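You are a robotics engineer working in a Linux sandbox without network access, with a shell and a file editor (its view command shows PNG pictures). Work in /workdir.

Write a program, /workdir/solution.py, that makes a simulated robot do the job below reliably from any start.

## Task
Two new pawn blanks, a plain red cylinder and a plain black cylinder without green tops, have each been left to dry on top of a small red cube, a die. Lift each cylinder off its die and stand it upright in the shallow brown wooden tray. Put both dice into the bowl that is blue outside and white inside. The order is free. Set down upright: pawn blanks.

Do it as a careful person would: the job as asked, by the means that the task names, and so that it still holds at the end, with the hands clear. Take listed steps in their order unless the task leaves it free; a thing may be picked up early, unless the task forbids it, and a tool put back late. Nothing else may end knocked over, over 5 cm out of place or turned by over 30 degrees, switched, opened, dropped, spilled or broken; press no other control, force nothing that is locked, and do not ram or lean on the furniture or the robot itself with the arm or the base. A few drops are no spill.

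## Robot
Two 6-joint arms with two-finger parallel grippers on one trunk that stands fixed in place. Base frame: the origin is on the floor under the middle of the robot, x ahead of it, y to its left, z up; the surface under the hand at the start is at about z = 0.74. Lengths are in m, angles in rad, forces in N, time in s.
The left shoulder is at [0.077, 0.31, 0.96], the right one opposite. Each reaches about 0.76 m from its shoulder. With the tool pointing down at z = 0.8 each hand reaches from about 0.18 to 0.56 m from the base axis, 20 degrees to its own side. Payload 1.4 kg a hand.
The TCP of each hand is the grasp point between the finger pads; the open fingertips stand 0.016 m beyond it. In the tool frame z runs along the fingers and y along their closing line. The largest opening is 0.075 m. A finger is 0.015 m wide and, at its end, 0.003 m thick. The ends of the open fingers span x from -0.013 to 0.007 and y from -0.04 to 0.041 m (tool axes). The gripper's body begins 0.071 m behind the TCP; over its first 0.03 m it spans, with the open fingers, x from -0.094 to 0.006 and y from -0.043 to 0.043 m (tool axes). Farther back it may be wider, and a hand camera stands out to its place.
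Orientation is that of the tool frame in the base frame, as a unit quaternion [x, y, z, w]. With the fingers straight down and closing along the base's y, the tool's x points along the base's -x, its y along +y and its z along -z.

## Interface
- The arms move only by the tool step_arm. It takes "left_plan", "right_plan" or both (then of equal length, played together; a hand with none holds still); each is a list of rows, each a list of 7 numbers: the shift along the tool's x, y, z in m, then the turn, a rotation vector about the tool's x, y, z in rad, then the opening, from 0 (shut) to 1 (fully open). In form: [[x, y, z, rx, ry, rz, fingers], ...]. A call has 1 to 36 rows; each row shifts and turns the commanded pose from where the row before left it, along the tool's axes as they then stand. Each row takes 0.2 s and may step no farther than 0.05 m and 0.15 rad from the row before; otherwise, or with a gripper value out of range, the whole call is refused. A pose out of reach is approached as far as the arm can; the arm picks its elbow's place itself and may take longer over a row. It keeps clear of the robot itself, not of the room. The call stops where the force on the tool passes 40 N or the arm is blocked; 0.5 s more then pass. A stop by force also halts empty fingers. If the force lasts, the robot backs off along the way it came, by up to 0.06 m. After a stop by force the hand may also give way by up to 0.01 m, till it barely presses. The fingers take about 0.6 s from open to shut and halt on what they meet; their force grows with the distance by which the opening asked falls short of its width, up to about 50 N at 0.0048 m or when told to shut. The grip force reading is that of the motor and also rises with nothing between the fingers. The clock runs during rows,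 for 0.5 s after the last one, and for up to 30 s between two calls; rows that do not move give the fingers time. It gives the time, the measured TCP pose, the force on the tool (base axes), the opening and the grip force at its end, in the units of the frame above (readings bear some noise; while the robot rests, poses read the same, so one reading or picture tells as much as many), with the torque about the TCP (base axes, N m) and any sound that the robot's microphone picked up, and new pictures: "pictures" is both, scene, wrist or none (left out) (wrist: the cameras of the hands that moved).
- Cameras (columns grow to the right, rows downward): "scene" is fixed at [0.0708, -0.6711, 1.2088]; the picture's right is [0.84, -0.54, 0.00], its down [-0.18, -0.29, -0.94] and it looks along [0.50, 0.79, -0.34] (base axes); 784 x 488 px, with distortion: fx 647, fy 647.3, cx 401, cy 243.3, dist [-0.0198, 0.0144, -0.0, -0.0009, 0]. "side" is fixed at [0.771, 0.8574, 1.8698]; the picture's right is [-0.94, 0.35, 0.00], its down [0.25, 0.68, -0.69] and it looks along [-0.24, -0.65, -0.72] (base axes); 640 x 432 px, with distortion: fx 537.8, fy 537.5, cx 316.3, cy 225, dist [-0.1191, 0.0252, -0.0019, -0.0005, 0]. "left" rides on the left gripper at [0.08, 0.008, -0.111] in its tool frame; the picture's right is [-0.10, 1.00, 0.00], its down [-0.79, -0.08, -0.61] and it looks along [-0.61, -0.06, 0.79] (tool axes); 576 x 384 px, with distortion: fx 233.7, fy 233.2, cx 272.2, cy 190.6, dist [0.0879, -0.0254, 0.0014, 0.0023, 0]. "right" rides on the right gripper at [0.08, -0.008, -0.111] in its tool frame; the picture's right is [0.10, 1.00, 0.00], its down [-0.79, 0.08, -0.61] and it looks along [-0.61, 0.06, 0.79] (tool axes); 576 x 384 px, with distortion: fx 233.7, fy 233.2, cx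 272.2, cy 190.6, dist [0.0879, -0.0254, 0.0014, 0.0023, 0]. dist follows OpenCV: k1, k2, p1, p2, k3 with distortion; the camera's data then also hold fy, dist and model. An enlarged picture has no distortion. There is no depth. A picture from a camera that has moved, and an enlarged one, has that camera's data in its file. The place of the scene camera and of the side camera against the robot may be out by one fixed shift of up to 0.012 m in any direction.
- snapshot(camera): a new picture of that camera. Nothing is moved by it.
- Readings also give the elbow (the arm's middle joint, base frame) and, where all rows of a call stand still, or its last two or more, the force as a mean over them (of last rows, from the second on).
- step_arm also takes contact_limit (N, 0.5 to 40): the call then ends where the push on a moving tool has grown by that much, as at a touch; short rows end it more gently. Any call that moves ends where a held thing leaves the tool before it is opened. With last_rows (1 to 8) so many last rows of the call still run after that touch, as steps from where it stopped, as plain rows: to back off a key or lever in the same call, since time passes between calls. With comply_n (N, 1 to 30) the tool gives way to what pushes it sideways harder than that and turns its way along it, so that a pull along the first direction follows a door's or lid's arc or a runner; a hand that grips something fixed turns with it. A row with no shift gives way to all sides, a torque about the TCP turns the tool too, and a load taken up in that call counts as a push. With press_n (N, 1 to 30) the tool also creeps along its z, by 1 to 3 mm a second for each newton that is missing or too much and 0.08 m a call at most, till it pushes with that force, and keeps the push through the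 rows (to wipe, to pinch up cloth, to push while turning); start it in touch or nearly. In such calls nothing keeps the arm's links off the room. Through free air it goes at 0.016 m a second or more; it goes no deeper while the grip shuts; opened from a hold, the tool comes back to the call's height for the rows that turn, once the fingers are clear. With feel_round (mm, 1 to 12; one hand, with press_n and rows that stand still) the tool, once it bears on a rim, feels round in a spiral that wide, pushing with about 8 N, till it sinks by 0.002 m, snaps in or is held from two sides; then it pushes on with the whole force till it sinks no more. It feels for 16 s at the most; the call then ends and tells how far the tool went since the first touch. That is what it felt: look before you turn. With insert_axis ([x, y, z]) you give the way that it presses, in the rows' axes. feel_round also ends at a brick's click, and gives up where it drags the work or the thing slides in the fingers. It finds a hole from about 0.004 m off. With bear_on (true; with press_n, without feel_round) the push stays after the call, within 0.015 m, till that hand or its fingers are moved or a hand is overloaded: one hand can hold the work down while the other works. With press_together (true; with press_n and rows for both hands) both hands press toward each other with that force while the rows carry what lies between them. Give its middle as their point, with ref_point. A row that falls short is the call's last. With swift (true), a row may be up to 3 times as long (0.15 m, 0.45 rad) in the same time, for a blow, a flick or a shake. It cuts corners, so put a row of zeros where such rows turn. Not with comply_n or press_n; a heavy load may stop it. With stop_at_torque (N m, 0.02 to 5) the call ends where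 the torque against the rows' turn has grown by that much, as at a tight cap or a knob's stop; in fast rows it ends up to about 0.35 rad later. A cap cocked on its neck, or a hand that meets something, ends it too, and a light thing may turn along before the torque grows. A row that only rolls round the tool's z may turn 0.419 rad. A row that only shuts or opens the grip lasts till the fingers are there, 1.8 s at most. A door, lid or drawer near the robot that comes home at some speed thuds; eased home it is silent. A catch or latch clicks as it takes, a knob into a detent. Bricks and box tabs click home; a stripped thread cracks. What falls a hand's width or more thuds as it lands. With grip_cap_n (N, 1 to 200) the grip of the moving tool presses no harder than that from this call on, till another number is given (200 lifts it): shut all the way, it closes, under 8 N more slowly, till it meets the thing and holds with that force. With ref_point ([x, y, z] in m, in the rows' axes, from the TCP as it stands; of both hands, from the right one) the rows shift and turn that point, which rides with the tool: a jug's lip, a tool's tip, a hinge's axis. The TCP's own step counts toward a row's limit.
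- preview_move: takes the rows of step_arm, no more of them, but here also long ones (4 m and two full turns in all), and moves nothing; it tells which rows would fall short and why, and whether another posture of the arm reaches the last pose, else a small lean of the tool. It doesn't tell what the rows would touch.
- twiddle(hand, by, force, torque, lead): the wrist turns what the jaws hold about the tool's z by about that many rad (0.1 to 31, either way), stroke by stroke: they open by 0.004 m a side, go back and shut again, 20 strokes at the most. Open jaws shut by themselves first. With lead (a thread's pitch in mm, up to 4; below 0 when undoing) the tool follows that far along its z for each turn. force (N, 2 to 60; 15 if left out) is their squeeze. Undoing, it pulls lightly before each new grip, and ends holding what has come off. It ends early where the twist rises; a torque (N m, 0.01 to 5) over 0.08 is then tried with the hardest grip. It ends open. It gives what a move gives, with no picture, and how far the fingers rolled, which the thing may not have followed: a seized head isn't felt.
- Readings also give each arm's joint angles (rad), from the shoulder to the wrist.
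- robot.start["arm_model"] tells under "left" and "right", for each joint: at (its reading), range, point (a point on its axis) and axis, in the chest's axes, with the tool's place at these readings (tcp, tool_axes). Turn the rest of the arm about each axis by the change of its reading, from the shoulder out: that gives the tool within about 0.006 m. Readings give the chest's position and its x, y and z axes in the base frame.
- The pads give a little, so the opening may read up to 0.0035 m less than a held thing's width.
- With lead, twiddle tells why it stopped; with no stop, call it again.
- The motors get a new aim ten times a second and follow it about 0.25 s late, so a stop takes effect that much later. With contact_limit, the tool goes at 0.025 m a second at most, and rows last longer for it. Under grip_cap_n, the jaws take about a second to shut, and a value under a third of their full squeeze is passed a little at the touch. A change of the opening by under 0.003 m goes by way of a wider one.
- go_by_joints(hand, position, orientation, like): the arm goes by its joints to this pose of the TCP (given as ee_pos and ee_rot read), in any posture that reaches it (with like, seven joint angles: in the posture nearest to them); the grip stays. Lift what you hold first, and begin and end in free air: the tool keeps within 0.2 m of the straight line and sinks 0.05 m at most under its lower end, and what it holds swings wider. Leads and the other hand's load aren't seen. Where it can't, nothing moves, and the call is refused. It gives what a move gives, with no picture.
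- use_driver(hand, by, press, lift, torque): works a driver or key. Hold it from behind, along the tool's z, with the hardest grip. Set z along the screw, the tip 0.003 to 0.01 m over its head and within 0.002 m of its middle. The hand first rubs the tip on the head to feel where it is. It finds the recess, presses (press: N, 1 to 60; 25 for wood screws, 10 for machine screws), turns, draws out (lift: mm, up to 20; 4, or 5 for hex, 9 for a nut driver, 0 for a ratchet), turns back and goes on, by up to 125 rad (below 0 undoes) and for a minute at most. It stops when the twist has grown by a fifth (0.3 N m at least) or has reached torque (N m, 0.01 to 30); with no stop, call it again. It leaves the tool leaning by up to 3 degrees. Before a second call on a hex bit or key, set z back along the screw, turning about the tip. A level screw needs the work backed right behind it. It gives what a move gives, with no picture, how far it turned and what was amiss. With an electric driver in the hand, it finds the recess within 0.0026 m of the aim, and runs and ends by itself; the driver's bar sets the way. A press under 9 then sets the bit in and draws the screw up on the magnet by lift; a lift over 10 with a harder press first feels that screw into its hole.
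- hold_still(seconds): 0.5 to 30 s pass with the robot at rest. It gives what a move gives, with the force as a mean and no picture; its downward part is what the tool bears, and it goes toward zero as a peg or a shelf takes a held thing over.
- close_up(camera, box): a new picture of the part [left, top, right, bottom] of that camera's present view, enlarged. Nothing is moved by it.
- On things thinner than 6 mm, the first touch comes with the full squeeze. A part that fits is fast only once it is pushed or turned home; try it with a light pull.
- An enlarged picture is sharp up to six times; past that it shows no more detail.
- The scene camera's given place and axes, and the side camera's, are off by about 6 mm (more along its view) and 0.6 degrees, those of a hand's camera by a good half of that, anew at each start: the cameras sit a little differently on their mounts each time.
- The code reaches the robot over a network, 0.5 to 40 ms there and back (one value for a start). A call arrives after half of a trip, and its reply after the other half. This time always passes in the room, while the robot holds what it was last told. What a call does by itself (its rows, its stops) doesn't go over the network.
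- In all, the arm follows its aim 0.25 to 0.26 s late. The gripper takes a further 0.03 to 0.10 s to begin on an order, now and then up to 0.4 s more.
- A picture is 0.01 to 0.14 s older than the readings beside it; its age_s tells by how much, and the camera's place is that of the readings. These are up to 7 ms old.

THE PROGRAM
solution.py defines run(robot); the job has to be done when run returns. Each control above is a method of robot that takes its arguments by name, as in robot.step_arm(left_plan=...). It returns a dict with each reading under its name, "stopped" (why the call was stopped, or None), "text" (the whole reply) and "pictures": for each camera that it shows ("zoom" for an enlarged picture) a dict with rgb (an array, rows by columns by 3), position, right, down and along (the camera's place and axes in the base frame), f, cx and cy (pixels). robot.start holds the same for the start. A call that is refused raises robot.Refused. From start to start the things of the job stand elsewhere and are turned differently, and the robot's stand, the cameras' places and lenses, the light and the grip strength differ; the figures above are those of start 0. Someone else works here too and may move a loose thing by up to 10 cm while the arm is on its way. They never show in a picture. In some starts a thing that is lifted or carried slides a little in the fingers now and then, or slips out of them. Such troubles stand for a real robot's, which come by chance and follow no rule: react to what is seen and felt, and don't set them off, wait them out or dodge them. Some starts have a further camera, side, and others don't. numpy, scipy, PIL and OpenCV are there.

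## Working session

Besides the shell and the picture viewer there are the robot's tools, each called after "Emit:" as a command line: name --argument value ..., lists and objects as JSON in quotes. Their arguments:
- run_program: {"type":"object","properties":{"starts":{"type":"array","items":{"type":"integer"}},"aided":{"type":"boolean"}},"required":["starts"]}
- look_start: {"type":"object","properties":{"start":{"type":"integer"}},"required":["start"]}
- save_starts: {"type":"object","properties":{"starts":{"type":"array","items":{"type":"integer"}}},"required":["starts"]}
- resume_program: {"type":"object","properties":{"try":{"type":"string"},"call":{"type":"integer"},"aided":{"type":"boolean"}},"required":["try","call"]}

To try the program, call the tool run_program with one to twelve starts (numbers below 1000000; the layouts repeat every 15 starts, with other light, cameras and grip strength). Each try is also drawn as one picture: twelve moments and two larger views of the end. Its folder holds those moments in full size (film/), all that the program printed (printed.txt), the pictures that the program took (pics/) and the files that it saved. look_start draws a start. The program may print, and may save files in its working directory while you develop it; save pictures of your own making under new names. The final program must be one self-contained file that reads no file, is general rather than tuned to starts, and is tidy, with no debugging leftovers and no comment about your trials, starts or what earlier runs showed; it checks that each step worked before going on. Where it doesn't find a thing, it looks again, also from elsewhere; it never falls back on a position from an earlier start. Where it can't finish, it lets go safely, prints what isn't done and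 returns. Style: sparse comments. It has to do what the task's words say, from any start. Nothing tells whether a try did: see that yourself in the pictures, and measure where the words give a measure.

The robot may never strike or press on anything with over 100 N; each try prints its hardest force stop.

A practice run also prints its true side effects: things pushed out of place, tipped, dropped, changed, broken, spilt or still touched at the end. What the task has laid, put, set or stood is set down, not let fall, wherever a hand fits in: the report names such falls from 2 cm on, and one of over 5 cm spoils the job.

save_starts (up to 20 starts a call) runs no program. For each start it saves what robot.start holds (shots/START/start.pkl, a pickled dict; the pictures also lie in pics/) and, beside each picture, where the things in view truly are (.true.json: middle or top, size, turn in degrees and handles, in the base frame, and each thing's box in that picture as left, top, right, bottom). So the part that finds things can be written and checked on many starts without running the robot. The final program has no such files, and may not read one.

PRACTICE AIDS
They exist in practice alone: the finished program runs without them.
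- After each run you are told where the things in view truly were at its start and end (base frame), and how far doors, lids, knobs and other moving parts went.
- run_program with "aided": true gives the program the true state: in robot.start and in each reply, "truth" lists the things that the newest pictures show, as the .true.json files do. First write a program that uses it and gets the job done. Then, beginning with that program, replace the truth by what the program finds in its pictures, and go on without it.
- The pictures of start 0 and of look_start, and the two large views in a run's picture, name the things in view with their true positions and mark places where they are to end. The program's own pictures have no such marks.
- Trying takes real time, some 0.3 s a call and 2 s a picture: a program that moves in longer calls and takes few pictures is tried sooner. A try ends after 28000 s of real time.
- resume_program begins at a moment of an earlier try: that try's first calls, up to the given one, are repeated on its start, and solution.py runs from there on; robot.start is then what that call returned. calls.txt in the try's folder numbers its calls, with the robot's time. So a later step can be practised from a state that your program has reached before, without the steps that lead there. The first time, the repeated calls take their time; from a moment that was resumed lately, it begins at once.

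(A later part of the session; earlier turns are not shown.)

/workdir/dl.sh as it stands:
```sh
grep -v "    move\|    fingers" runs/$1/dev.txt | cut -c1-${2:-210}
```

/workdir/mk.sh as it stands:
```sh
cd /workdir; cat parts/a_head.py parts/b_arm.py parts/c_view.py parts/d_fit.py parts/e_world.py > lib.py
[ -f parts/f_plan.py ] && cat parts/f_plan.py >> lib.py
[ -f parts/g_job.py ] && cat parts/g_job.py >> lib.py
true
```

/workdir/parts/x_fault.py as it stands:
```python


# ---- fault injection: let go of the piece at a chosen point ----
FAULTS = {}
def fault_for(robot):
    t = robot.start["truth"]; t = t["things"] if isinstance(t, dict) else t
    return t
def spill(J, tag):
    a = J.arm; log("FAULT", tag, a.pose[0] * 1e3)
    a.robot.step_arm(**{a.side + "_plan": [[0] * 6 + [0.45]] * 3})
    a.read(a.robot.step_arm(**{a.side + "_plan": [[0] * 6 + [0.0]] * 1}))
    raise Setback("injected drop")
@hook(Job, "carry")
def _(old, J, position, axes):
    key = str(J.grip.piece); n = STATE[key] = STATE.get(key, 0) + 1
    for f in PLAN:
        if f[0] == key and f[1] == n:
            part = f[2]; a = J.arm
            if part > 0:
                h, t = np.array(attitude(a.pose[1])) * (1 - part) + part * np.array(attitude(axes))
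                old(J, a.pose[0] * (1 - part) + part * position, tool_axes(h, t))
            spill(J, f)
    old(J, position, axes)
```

```bash
cd /workdir && sh dl.sh 019_start64 190 | grep -v "count\|anchor\|TRUE" | awk '$1>=20 && $1<=112'; echo; sh dl.sh 019_start62 190 | grep -v "count\|anchor\|TRUE" | awk '$1>=20 && $1<=80'
```

```text
 21  20.2  refine 21 True stacked-b(480,-102,1)q0.74 q0.89/1 change [ 0.8 -3.0 -0.1] d[ 0.4 -0.8 -0.4] w[-0.8 -0.5 -1.4]
 24  21.8  refine 24 True stacked-b(480,-102,3)q0.74 q0.91/1 change [ 0.8 -0.1 -0.7] d[ 0.4 -0.8 -0.1] w[-0.8 -0.4 -1.4]
 29  25.7  in hand 29 fill 0.85 met 0.99/1 w 17.1 middle [ 1.2 -0.0 10.5] change [0.0 0.0 0.0] upright 38.9 change 0.0
 29  25.7 DELIVER 0.6 tray standing (array([576.7,  53.0, 745.0]), 49, 39) 0.0s
 32  27.7  in hand 32 fill 0.85 met 0.82/1 w 17.1 middle [ 1.2 -0.0 10.5] change [0.0 0.0 0.0] upright 38.9 change 0.0
 32  27.7 scan 31 right tray(592,84,54)q0.83 stacked-r(483,49,-1)q0.93 d[ 2.4 -3.5 -0.2] w[-1.1  0.4 -1.6]
 32  27.7 DELIVER 0.6 tray standing (array([573.4,  58.6, 745.0]), 50, 39) 0.0s
 36  30.0  in hand 36 fill 0.87 met 0.94/1 w 17.1 middle [ 1.2 -0.0 10.5] change [0.0 0.0 0.0] upright 38.9 change 0.0
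 39  34.2     press moved [ 5.8  3.8 -3.4] F [-3.4 -2.3  3.6]
 39  34.2  touch rel. expected [3.9 3.5 2.7] d[ 2.2 -3.6 -1.4] w[-1.1  0.3 -1.6]
 44  40.1 scan 44 right bowl(641,-122,-0)q0.87 tray(592,82,54)q0.79 standing-b(577,62,0)q0.97 stacked-r(481,51,-7)q0.83 d[ 1.0 -1.1 -2.6] w[-0.2 -0.6 -1.4]
 45  40.1  examine 45 standing-b(577,62,0)q0.97 -> standing-b(577,63,-0)q0.98
 45  40.1 GRASP stacked-r(481,51,-7)q0.83 3.0 ('left', -16, 30, 0.046) 1.1s
 48  49.9 scan 48 left tray(589,80,55)q0.94 standing-b(575,60,-0)q0.98 stacked-r(480,47,-7)q0.81 die(479,-104,2)q0.67 d[ 2.2  2.5 -6.5] w[4.9 3.7 0.2]
 49  49.9  examine 49 stacked-r(480,47,-7)q0.81 -> stacked-r(480,44,-4)q0.84
 49  49.9 GRASP stacked-r(480,44,-4)q0.84 2.6 ('left', -16, 30, 0.046) 0.1s
 52  51.7  refine 52 True stacked-r(479,43,-5)q0.84 q0.86/1 change [-2.0 -0.1  4.4] d[  3.9   5.2 -11.1] w[ 4.2  3.4 -0.0]
 55  53.1  refine 55 True stacked-r(478,43,-3)q0.84 q0.84/1 change [-0.2 -0.7  0.1] d[  4.1   5.2 -10.9] w[ 4.1  3.8 -0.1]
 61  57.9  in hand 61 fill 0.83 met 0.98/1 w 18.2 middle [ 1.7 -0.0 10.8] change [0.0 0.0 0.0] upright 30.2 change 0.0
 61  57.9 DELIVER 0.5 tray standing (array([606.3, 105.2, 745.0]), -20, 30) 0.0s
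 62  59.3 FAULT ('red pawn blank', 1, 0.5) [523.7  82.0 809.8]
 64  61.7 SETBACK injected drop
 70  66.4  examine 70 lying-r(495,99,146)q0.95 -> lying-r(495,100,146)q0.86
 70  66.4 scan 69 left tray(589,78,56)q0.88 standing-b(576,59,-0)q0.99 lying-r(495,100,146)q0.86 die(479,42,-0)q0.81 die(480,-105,2)q0.70 d[ 1.5  3.4 -5.3] w[3.4 3.3 0.1]
 70  66.4 GRASP lying-r(495,100,146)q0.86 18.0 ('left', -34, 48, 0.046) 4.8s
 72  73.2 scan 72 left tray(589,79,56)q0.92 standing-b(576,59,0)q0.99 lying-r(495,99,145)q0.97 die(480,41,88)q0.71 die(479,-107,90)q0.60 d[ 0.4  1.2 -4.3] w[ 3.5  4.0 -0.3]
 73  73.2  examine 73 lying-r(495,99,145)q0.97 -> lying-r(495,99,146)q0.93
 73  73.2 GRASP lying-r(495,99,146)q0.93 18.0 ('left', -34, 48, 0.046) 4.9s
 76  80.2  refine 76 True lying-r(493,100,145)q0.93 q0.67/19 change [-4.7  3.0  6.8] d[  3.6  -1.4 -15.1] w[ 3.6  3.1 -0.3]
 79  82.0  refine 79 True lying-r(492,100,145)q0.93 q0.61/1 change [ 0.4 -0.1 -0.0] d[  3.6  -1.3 -14.3] w[ 3.4  2.9 -0.3]
 85  86.8  in hand 85 fill 0.92 met 0.84/1 w 17.1 middle [-0.6 -0.0 16.3] change [0.0 0.0 0.0] upright -42.0 change 0.0
 85  86.8 DELIVER 14.1 table standing (array([380.0, 160.0, 740.0]), 16, -36) 0.2s
 88  92.2  in hand 88 fill 0.83 met 0.94/1 w 17.1 middle [-0.6 -0.0 16.3] change [0.0 0.0 0.0] upright -42.0 change 0.0
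 88  92.2 scan 87 left d[ 0.7 -0.2 -2.6] w[ 2.5  2.1 -0.2]
 88  92.2 DELIVER 14.1 table standing (array([380.0, 160.0, 740.0]), 16, -36) 0.3s
 92  94.3  in hand 92 fill 0.83 met 0.96/1 w 17.1 middle [-0.6 -0.0 16.3] change [0.0 0.0 0.0] upright -42.0 change 0.0
 95  99.2     press moved [ -3.7   0.8 -14.0] F [-5.7  1.0  3.3]
 95  99.2  touch rel. expected [ 3.3  0.5 -3.9] d[ 0.6 -0.2 -2.5] w[ 2.5  2.1 -0.2]
101 105.6  examine 101 die(457,100,27)q0.65 -> die(458,101,26)q0.85
101 105.6 scan 100 left tray(592,77,56)q0.90 standing-b(579,57,-0)q1.00 standing-r(386,158,-0)q0.98 die(458,101,26)q0.85 d[-2.0  0.8 -0.3] w[ 2.6  2.7 -0.2]
102 105.6  examine 102 standing-r(386,158,-0)q0.98 -> standing-r(387,157,0)q0.92
102 105.6 GRASP standing-r(387,157,0)q0.92 2.0 ('left', -24, 30, 0.046) 0.1s
104 107.8 scan 104 left tray(589,77,234)q0.98 standing-b(575,57,-0)q0.99 standing-r(387,157,-0)q0.96 die(456,102,23)q0.69 die(479,-107,4)q0.60 d[-0.5  1.4 -5.4] w[ 3.7  3.2 -0.3]
105 107.8  examine 105 standing-r(387,157,-0)q0.96 -> standing-r(387,157,-0)q0.95
105 107.8 GRASP standing-r(387,157,-0)q0.95 2.0 ('left', -24, 30, 0.046) 0.1s
108 109.8  refine 108 True standing-r(387,157,-0)q0.95 q0.98/1 change [-0.1  1.2  1.2] d[  0.5   0.3 -10.2] w[ 2.9  2.9 -0.3]
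111 111.4  refine 111 True standing-r(387,157,-0)q0.95 q0.93/1 change [-0.1 -0.1 -0.6] d[ 0.7  0.3 -9.6] w[ 2.9  2.9 -0.2]

 20  20.4  examine 20 standing-b(390,-38,-0)q0.67 -> stacked-b(380,-45,90)q0.77
 21  20.4  examine 21 lying-b(622,257,-4)q0.62 ->
 21  20.4 scan 19 right tray(517,130,95)q0.97 bowl(602,-115,-0)q0.90 stacked-r(380,106,-1)q0.97 stacked-b(380,-45,90)q0.77 d[ 0.4 -1.8 -5.3] w[-0.0  2.7  0.3]
 22  20.4  examine 22 stacked-b(380,-45,90)q0.77 -> stacked-b(380,-44,0)q0.78
 22  20.4 GRASP stacked-b(380,-44,0)q0.78 2.7 ('right', 39, 33, 0.046) 0.3s
 25  22.9  refine 25 True stacked-b(379,-44,-0)q0.78 q0.81/1 change [-1.8 -2.7  2.3] d[ 1.2 -0.9 -8.4] w[-1.2  3.0  0.4]
 28  24.3  refine 28 True stacked-b(379,-44,5)q0.78 q0.85/1 change [-0.1 -1.3 -0.3] d[ 1.2 -0.6 -8.4] w[-1.2  2.8  0.3]
 34  29.1  in hand 34 fill 0.79 met 0.96/1 w 17.3 middle [ 1.3 -0.0 10.3] change [0.0 0.0 0.0] upright 33.1 change 0.0
 34  29.1 DELIVER 0.9 tray standing (array([518.3, 114.1, 745.0]), 42, 33) 0.0s
 37  31.4  in hand 37 fill 0.83 met 0.77/1 w 17.3 middle [ 1.3 -0.0 10.3] change [0.0 0.0 0.0] upright 33.1 change 0.0
 37  31.4 scan 36 right tray(515,133,95)q0.89 d[ 1.2 -1.6 -8.8] w[-1.4  2.8  0.2]
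 37  31.4 DELIVER 0.9 tray standing (array([516.8, 116.9, 745.0]), 42, 33) 0.0s
 41  33.5  in hand 41 fill 0.82 met 0.81/1 w 17.3 middle [ 1.3 -0.0 10.3] change [0.0 0.0 0.0] upright 33.1 change 0.0
 44  37.7     press moved [ 3.8  3.1 -4.8] F [-6.1 -6.5  3.8]
 44  37.7  touch rel. expected [2.9 1.6 1.4] d[  1.0  -1.5 -10.7] w[-1.6  3.0  0.2]
 49  49.4 scan 49 left tray(514,127,96)q0.87 standing-b(520,113,-0)q0.98 die(379,-46,1)q0.76 d[-0.1  5.2 -0.8] w[ 1.5  1.0 -0.3]
 50  49.4  examine 50 standing-b(520,113,-0)q0.98 -> standing-b(522,114,-0)q0.84
 50  49.4 GRASP stacked-r(380,106,-1)q0.97 2.7 ('left', -31, 27, 0.046) 0.5s
 52  52.0 scan 52 left tray(514,126,97)q0.93 standing-b(521,113,0)q0.99 stacked-r(378,102,-8)q0.84 d[-0.5  2.6 -1.3] w[1.9 0.0 0.1]
 53  52.0  examine 53 stacked-r(378,102,-8)q0.84 -> stacked-r(378,100,0)q0.88
 53  52.0 GRASP stacked-r(378,100,0)q0.88 2.7 ('left', -32, 27, 0.046) 0.2s
 56  54.0  refine 56 True stacked-r(378,100,-1)q0.88 q0.85/1 change [0.3 1.6 0.4] d[ 0.0  2.6 -1.3] w[2.4 0.8 0.0]
 59  55.6  refine 59 True stacked-r(378,101,-7)q0.88 q0.86/1 change [-0.8  0.6  0.7] d[ 0.4  2.0 -1.8] w[2.5 0.6 0.1]
 65  60.3  in hand 65 fill 0.78 met 0.99/1 w 17.3 middle [ 1.0 -0.0 10.3] change [0.0 0.0 0.0] upright 27.2 change 0.0
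 65  60.3 DELIVER 1.1 tray standing (array([510.1, 156.6, 745.0]), -48, 27) 0.0s
 66  61.7 FAULT ('red pawn blank', 1, 0.5) [429.9 142.0 808.8]
 68  64.4 SETBACK injected drop
 74  69.2  examine 74 standing-r(405,154,0)q0.91 -> standing-r(406,154,0)q0.86
 74  69.2 scan 73 left tray(515,125,97)q0.89 standing-b(522,112,0)q0.99 standing-r(406,154,0)q0.86 die(378,100,-0)q0.85 d[-0.6  1.2  2.5] w[ 1.7  0.8 -0.1]
 74  69.2 GRASP standing-r(406,154,0)q0.86 2.7 ('left', -23, 27, 0.046) 0.3s
 76  71.4 scan 76 left tray(516,124,97)q0.96 standing-b(523,111,-0)q1.00 standing-r(406,153,-0)q0.97 die(378,98,90)q0.69 d[-1.1  1.3 -0.1] w[1.6 0.7 0.3]
 77  71.4  examine 77 standing-r(406,153,-0)q0.97 -> standing-r(406,154,0)q0.97
 77  71.4 GRASP standing-r(406,154,0)q0.97 2.7 ('left', -23, 27, 0.046) 0.2s
 80  73.4  refine 80 True standing-r(406,154,0)q0.97 q0.98/1 change [ 1.4  1.6 -0.5] d[-1.5  0.5 -2.1] w[ 1.6 -0.1  0.1]
```

```bash
cd /workdir && python3 rv.py runs/019_start64 72 75 78 84 87 91 100; grep -n "move" runs/019_start64/dev.txt | awk '$2>=72 && $2<=100' | cut -c1-160
```

```text
81: 74  80.2     move l 5 to [484.2 106.6 798.7] [-34.4  48.0] off [-0.6  0.9 -2.7] F [ 0.8 -0.7  2.4]
83: 77  82.0     move l 2 to [481.9 107.6 764.7] [-34.4  48.0] off [-1.3 -0.2 -2.3] F [-1.5  0.3  2.8]
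85: 80  82.8     move l 1 to [481.5 107.7 759.7] [-34.4  48.0] off [-1.0 -0.3 -2.2] F [-2.9  0.8  2.8]
86: 81  83.8     move l 1 to [481.5 107.7 758.7] [-34.4  48.0] off [0.5 0.1 0.8] F [-1.5 -0.3 -2.1]
87: 82  85.3     fingers 0 w 17.1 moved [ 0.1 -0.0 -0.1]
88: 83  86.8     move l 2 to [482.2 107.8 789.4] [-34.4  48.0] off [-0.7  0.6 -1.1] F [ 1.8 -1.1 -5.0]
92: 86  92.2     move l 12 to [388.8 162.6 800.0] [ 16.4 -34.9] off [ 5.1 -0.3 -3.2] F [-1.5 -0.8 -1.8]
97: 89  93.5     move l 2 to [388.8 162.6 795.0] [ 16.4 -34.9] off [ 8.4 -1.6 -5.5] F [-8.1  1.1  0.8]
98: 90  94.3     move l 1 to [388.8 162.6 795.0] [ 16.4 -34.9] off [ 5.5 -1.4 -5.8] F [10.4 -1.8 -3.2]
101: 93  95.5     move l 2 to [388.8 162.6 785.0] [ 16.4 -36.0] off [ 7.0 -0.2 -5.8] F [-10.6   2.2   1.1]
102: 95  99.2     anchor moved [ 1.2 -0.2  0.9] 0.8s
103: 95  99.2     press moved [ -3.7   0.8 -14.0] F [-5.7  1.0  3.3]
105: 96 100.5     fingers 0.032 w 32.2 moved [-0.5 -0.6 -0.1]
106: 97 101.8     move l 1 to [392.1 163.1 805.1] [ 16.3 -32.9] off [-0.1 -0.5 -3.2] F [ 6.1 -0.4 -1.9]
107: 98 102.9     move l 1 to [391.9 162.6 865.0] [ 16.3 -25.9] off [-1.4  0.9 -1.8] F [ 9.2 -1.7 -2.1]
108: 99 105.6     move l 6 to [352.9 165.5 934.0] [-23.3   5.0] off [ 2.0 -1.0  0.4] F [ 4.5 -1.5  0.2]
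```

View /workdir/v/a.png

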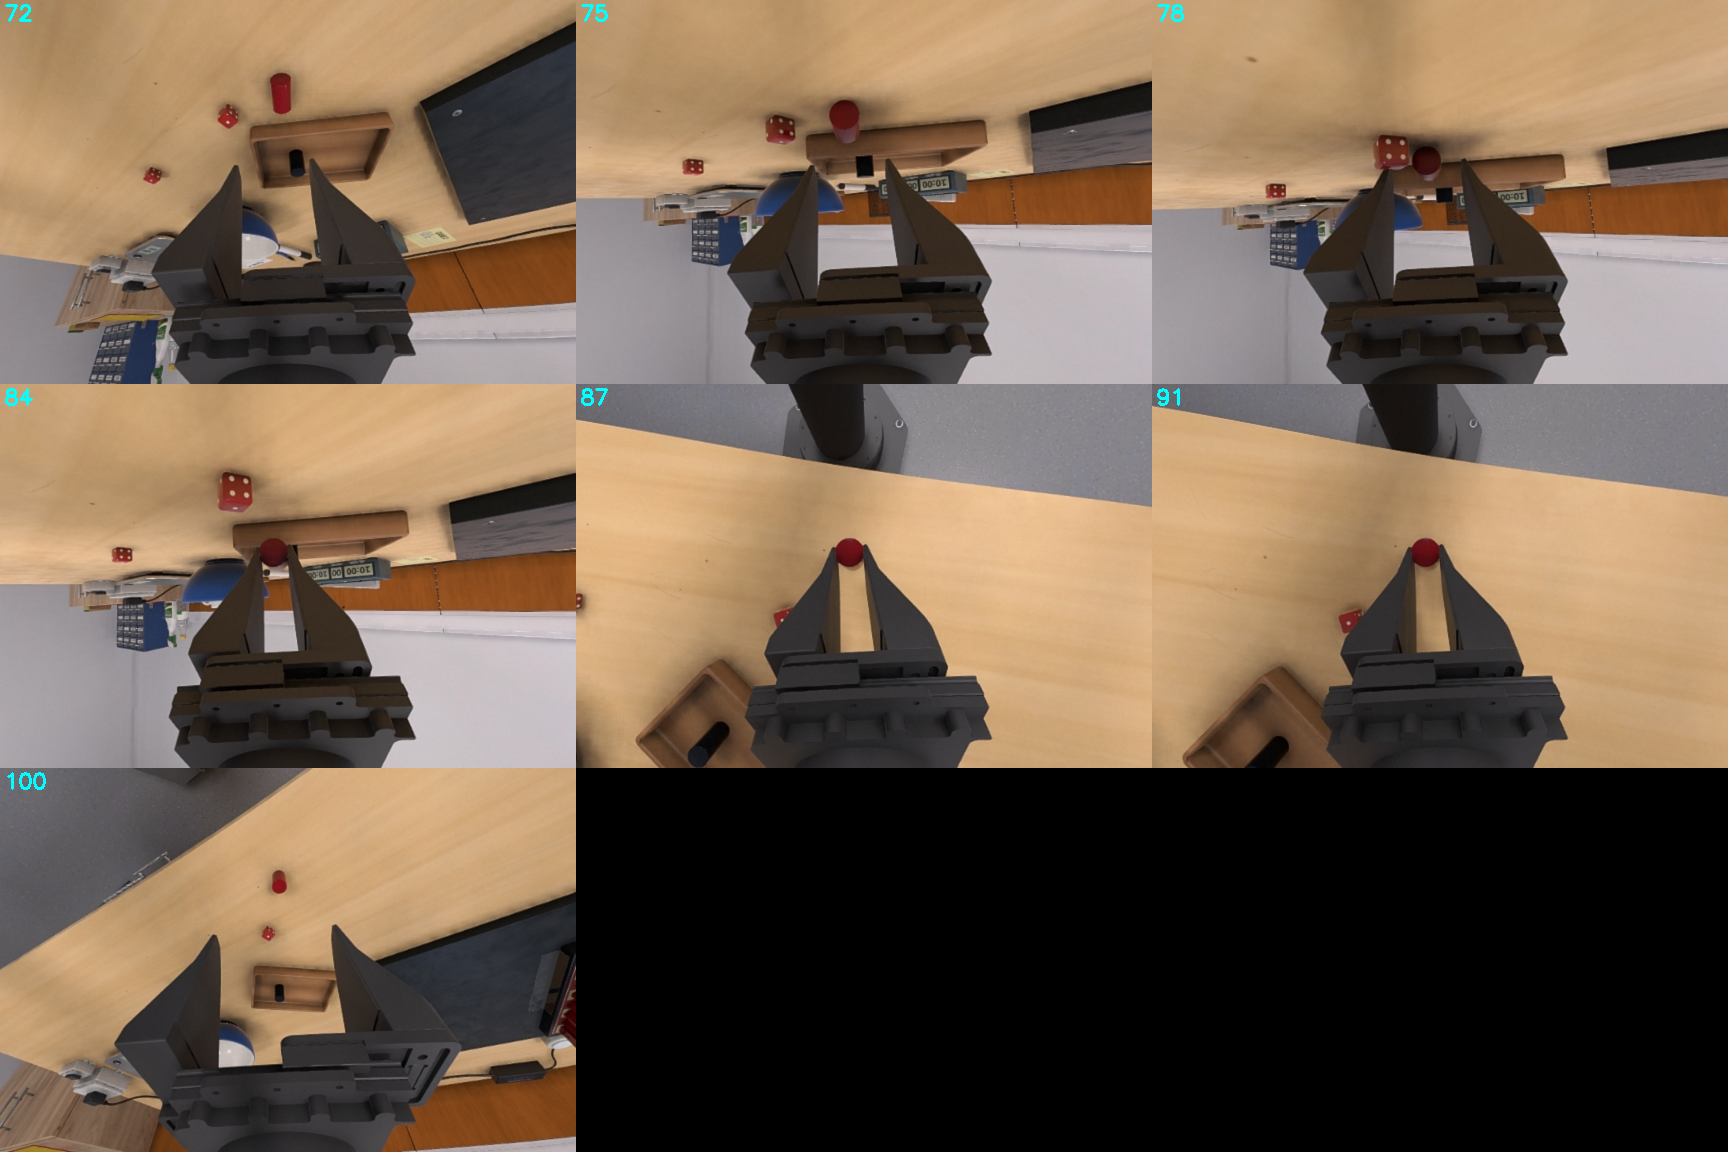

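```bash
cd /workdir && sh mk.sh && (cat lib.py parts/x_dev.py parts/x_fault.py; echo 'PLAN = [("black pawn blank", 1, 0.0), ("red pawn blank", 1, 1.0), ("die", 1, 1.0)]') > solution.py
```

```text
(no output)
```

Emit:
run_program --starts '[65,67,68,69]' --aided true

```text
start 65: the program ran to its end; ended at 169 s after 174 calls; force stops 0; side effects: dice was dropped, not set down; pawn blank was let fall 4 cm into its place; dice was let fall 6 cm into its place; picture: runs/020_start65/film.png
truly, at the start (base frame, m): pawn blank middle [0.43, 0.05, 0.771], turned -90.0 degrees; piece tray top [0.573, 0.096, 0.745], turned 7.0 degrees; pawn blank middle [0.43, -0.1, 0.771], turned -90.0 degrees; dice middle [0.43, 0.05, 0.748], turned -90.0 degrees; bowl middle [0.58, -0.059, 0.774], turned -5.0 degrees; dice middle [0.43, -0.1, 0.748], turned -90.0 degrees; chess rook middle [0.655, 0.498, 0.795], turned -91.0 degrees; chess pawn middle [0.654, 0.529, 0.793], turned -98.0 degrees
truly, at the end (base frame, m): pawn blank middle [0.574, 0.105, 0.76], turned -76.0 degrees; piece tray top [0.573, 0.096, 0.745], turned 7.0 degrees; pawn blank middle [0.55, 0.096, 0.76], turned -63.0 degrees; dice middle [0.571, -0.069, 0.756], turned -122.0 degrees; bowl middle [0.58, -0.059, 0.774], turned -5.0 degrees; dice middle [0.589, -0.056, 0.756], turned -67.0 degrees; work light switch middle [0.542, -0.54, 0.769], turned to 10.0 degrees (shut -10.0, open 10.0); kitchen scale tare button middle [0.559, -0.41, 0.759], slid to -0.0 (shut 0.0, open 0.002); adapter plug middle [0.62, -0.54, 0.788], turned 90.0 degrees; chess rook middle [0.655, 0.498, 0.795], turned -91.0 degrees; chess pawn middle [0.654, 0.529, 0.793], turned -98.0 degrees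; kitchen scale middle [0.645, -0.355, 0.749], turned -90.0 degrees; chess knight middle [0.682, 0.497, 0.798], turned -60.0 degrees; chess pawn middle [0.678, 0.528, 0.793], turned -140.0 degrees
truly, parts that move: work light switch turns from -10 (shut) to 10 (open) degrees: 10 at the start, 10 to 10 on the way, 10 at the end; kitchen scale tare button slides from 0 (shut) to 2 (open) mm: -0 at the start, -0 to -0 on the way, -0 at the end; clock start key slides from 0 (shut) to 2 (open) mm: -0 at the start, -0 to -0 on the way, -0 at the end; clock minutes key slides from 0 (shut) to 2 (open) mm: -0 at the start, -0 to -0 on the way, -0 at the end; clock clear key slides from 0 (shut) to 2 (open) mm: -0 at the start, -0 to -0 on the way, -0 at the end; clock rocker turns from -6 (shut) to 6 (open) degrees: 6 at the start, 6 to 6 on the way, 6 at the end; clock battery lid turns from 0 (shut) to 110 (open) degrees: -0 at the start, -0 to -0 on the way, -0 at the end
Trying again: injected drop.
Trying again: injected drop.
Trying again: the red pawn blank is not where it was.
Trying again: injected drop.
Trying again: the red pawn blank is not where it was.
Both pawn blanks stand in the tray and both dice lie in the bowl.

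start 67: the program ran to its end; ended at 364 s after 324 calls; force stops 0; side effects: dice was dropped, not set down; dice was let fall 8 cm into its place; picture: runs/020_start67/film.png
truly, at the start (base frame, m): pawn blank middle [0.38, 0.05, 0.771], turned -90.0 degrees; piece tray top [0.501, 0.09, 0.745], turned -140.0 degrees; pawn blank middle [0.38, -0.1, 0.771], turned -90.0 degrees; dice middle [0.38, 0.05, 0.748], turned -90.0 degrees; bowl middle [0.6, -0.134, 0.774], turned 109.0 degrees; dice middle [0.38, -0.1, 0.748], turned -90.0 degrees; piece tray middle [0.501, 0.09, 0.751], turned -140.0 degrees; kitchen scale tare button middle [0.509, -0.41, 0.759], slid to -0.0 (shut 0.0, open 0.002); kitchen scale middle [0.595, -0.355, 0.749], turned -90.0 degrees
truly, at the end (base frame, m): pawn blank middle [0.528, 0.109, 0.76], turned -177.0 degrees; piece tray top [0.501, 0.09, 0.745], turned -140.0 degrees; pawn blank middle [0.481, 0.069, 0.76], turned -85.0 degrees; dice middle [0.615, -0.132, 0.756], turned -162.0 degrees; bowl middle [0.6, -0.134, 0.774], turned 109.0 degrees; dice middle [0.58, -0.135, 0.756], turned -74.0 degrees; work light switch middle [0.492, -0.54, 0.769], turned to 10.0 degrees (shut -10.0, open 10.0); kitchen scale tare button middle [0.509, -0.41, 0.759], slid to -0.0 (shut 0.0, open 0.002); adapter plug middle [0.57, -0.54, 0.788], turned 90.0 degrees; chess rook middle [0.605, 0.498, 0.795], turned -91.0 degrees; chess pawn middle [0.604, 0.529, 0.793], turned -98.0 degrees; chess knight middle [0.632, 0.497, 0.798], turned -60.0 degrees; chess pawn middle [0.628, 0.528, 0.793], turned -140.0 degrees; kitchen scale middle [0.595, -0.355, 0.749], turned -90.0 degrees; chess bishop middle [0.657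, 0.5, 0.798], turned -4.0 degrees; chess pawn middle [0.657, 0.529, 0.793], turned -35.0 degrees
truly, parts that move: kitchen scale tare button slides from 0 (shut) to 2 (open) mm: -0 at the start, -0 to -0 on the way, -0 at the end; work light switch turns from -10 (shut) to 10 (open) degrees: 10 at the start, 10 to 10 on the way, 10 at the end; clock start key slides from 0 (shut) to 2 (open) mm: -0 at the start, -0 to -0 on the way, -0 at the end; clock minutes key slides from 0 (shut) to 2 (open) mm: -0 at the start, -0 to -0 on the way, -0 at the end; clock clear key slides from 0 (shut) to 2 (open) mm: -0 at the start, -0 to -0 on the way, -0 at the end; clock rocker turns from -6 (shut) to 6 (open) degrees: 6 at the start, 6 to 6 on the way, 6 at the end; clock battery lid turns from 0 (shut) to 110 (open) degrees: -0 at the start, -0 to -0 on the way, -0 at the end
Trying again: injected drop.
Trying again: the red pawn blank is not where it was.
Trying again: the red pawn blank is not where it was.
Trying again: the red pawn blank is not where it was.
Trying again: injected drop.
Trying again: the die is not where it was.
Trying again: injected drop.
Both pawn blanks stand in the tray and both dice lie in the bowl.

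start 68: the program ran to its end; ended at 395 s after 316 calls; force stops 0; side effects: blank red tipped; dice was dropped, not set down; pawn blank was let fall 4 cm into its place; dice was let fall 9 cm into its place; picture: runs/020_start68/film.png
truly, at the start (base frame, m): pawn blank middle [0.43, 0.1, 0.771], turned -90.0 degrees; piece tray top [0.643, 0.046, 0.745], turned -15.0 degrees; pawn blank middle [0.43, -0.05, 0.771], turned -90.0 degrees; dice middle [0.43, 0.1, 0.748], turned -90.0 degrees; bowl middle [0.577, -0.123, 0.774], turned -3.0 degrees; dice middle [0.43, -0.05, 0.748], turned -90.0 degrees; kitchen scale tare button middle [0.559, -0.36, 0.759], slid to -0.0 (shut 0.0, open 0.002); piece tray middle [0.643, 0.046, 0.751], turned -15.0 degrees
truly, at the end (base frame, m): pawn blank middle [0.587, 0.067, 0.754], turned -104.0 degrees; piece tray top [0.639, 0.048, 0.745], turned -14.0 degrees; pawn blank middle [0.629, 0.051, 0.76], turned 36.0 degrees; dice middle [0.557, -0.12, 0.756], turned -76.0 degrees; bowl middle [0.577, -0.123, 0.774], turned -3.0 degrees; dice middle [0.578, -0.121, 0.756], turned -92.0 degrees; work light switch middle [0.542, -0.49, 0.769], turned to 10.0 degrees (shut -10.0, open 10.0); kitchen scale tare button middle [0.559, -0.36, 0.759], slid to -0.0 (shut 0.0, open 0.002); adapter plug middle [0.62, -0.49, 0.788], turned 90.0 degrees; chess rook middle [0.655, 0.548, 0.795], turned -91.0 degrees; chess pawn middle [0.654, 0.579, 0.793], turned -98.0 degrees; chess knight middle [0.682, 0.547, 0.798], turned -60.0 degrees; chess pawn middle [0.678, 0.578, 0.793], turned -140.0 degrees
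truly, parts that move: kitchen scale tare button slides from 0 (shut) to 2 (open) mm: -0 at the start, -0 to -0 on the way, -0 at the end; work light switch turns from -10 (shut) to 10 (open) degrees: 10 at the start, 10 to 10 on the way, 10 at the end; clock start key slides from 0 (shut) to 2 (open) mm: -0 at the start, -0 to -0 on the way, -0 at the end; clock minutes key slides from 0 (shut) to 2 (open) mm: -0 at the start, -0 to -0 on the way, -0 at the end; clock clear key slides from 0 (shut) to 2 (open) mm: -0 at the start, -0 to -0 on the way, -0 at the end; clock rocker turns from -6 (shut) to 6 (open) degrees: 6 at the start, 6 to 6 on the way, 6 at the end; clock battery lid turns from 0 (shut) to 110 (open) degrees: -0 at the start, -0 to -0 on the way, -0 at the end; top desk pedestal drawer slides from 0 (shut) to 455 (open) mm: 0 at the start, 0 to 0 on the way, 0 at the end
Trying again: injected drop.
Trying again: the red pawn blank is not where it was.
Trying again: the red pawn blank is not where it was.
Trying again: the red pawn blank is not where it was.
Trying again: the red pawn blank is not where it was.
Trying again: the red pawn blank is not where it was.
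Trying again: injected drop.
Trying again: the black pawn blank is not where it was.
Trying again: injected drop.
Both pawn blanks stand in the tray and both dice lie in the bowl.

start 69: the program ran to its end; ended at 335 s after 274 calls; force stops 0; side effects: dice was dropped, not set down; pawn blank was let fall 4 cm into its place; dice was let fall 8 cm into its place; picture: runs/020_start69/film.png
truly, at the start (base frame, m): pawn blank middle [0.48, 0.15, 0.771], turned -90.0 degrees; piece tray top [0.634, 0.13, 0.745], turned -179.0 degrees; pawn blank middle [0.48, 0.0, 0.771], turned -90.0 degrees; dice middle [0.48, 0.15, 0.748], turned -90.0 degrees; bowl middle [0.682, -0.045, 0.774], turned -157.0 degrees; dice middle [0.48, 0.0, 0.748], turned -90.0 degrees; piece tray middle [0.634, 0.13, 0.751], turned -179.0 degrees
truly, at the end (base frame, m): pawn blank middle [0.574, 0.136, 0.76], turned -88.0 degrees; piece tray top [0.634, 0.13, 0.745], turned -179.0 degrees; pawn blank middle [0.667, 0.13, 0.76], turned -134.0 degrees; dice middle [0.675, -0.06, 0.756], turned 144.0 degrees; bowl middle [0.682, -0.045, 0.774], turned -157.0 degrees; dice middle [0.703, -0.037, 0.756], turned -68.0 degrees; work light switch middle [0.592, -0.44, 0.769], turned to 10.0 degrees (shut -10.0, open 10.0); kitchen scale tare button middle [0.609, -0.31, 0.759], slid to -0.0 (shut 0.0, open 0.002); adapter plug middle [0.67, -0.44, 0.788], turned 90.0 degrees
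truly, parts that move: work light switch turns from -10 (shut) to 10 (open) degrees: 10 at the start, 10 to 10 on the way, 10 at the end; kitchen scale tare button slides from 0 (shut) to 2 (open) mm: -0 at the start, -0 to -0 on the way, -0 at the end; clock start key slides from 0 (shut) to 2 (open) mm: -0 at the start, -0 to -0 on the way, -0 at the end; clock minutes key slides from 0 (shut) to 2 (open) mm: -0 at the start, -0 to -0 on the way, -0 at the end; clock clear key slides from 0 (shut) to 2 (open) mm: -0 at the start, -0 to -0 on the way, -0 at the end; clock rocker turns from -6 (shut) to 6 (open) degrees: 6 at the start, 6 to 6 on the way, 6 at the end; clock battery lid turns from 0 (shut) to 110 (open) degrees: -0 at the start, -0 to -0 on the way, -0 at the end; top desk pedestal drawer slides from 0 (shut) to 455 (open) mm: 0 at the start, 0 to 0 on the way, 0 at the end
Trying again: injected drop.
Trying again: injected drop.
Trying again: the black pawn blank is not where it was.
Trying again: the black pawn blank is not where it was.
Trying again: the black pawn blank is not where it was.
Trying again: the black pawn blank is not where it was.
Trying again: the black pawn blank is not where it was.
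Trying again: the die is not where it was.
Trying again: injected drop.
Both pawn blanks stand in the tray and both dice lie in the bowl.
```

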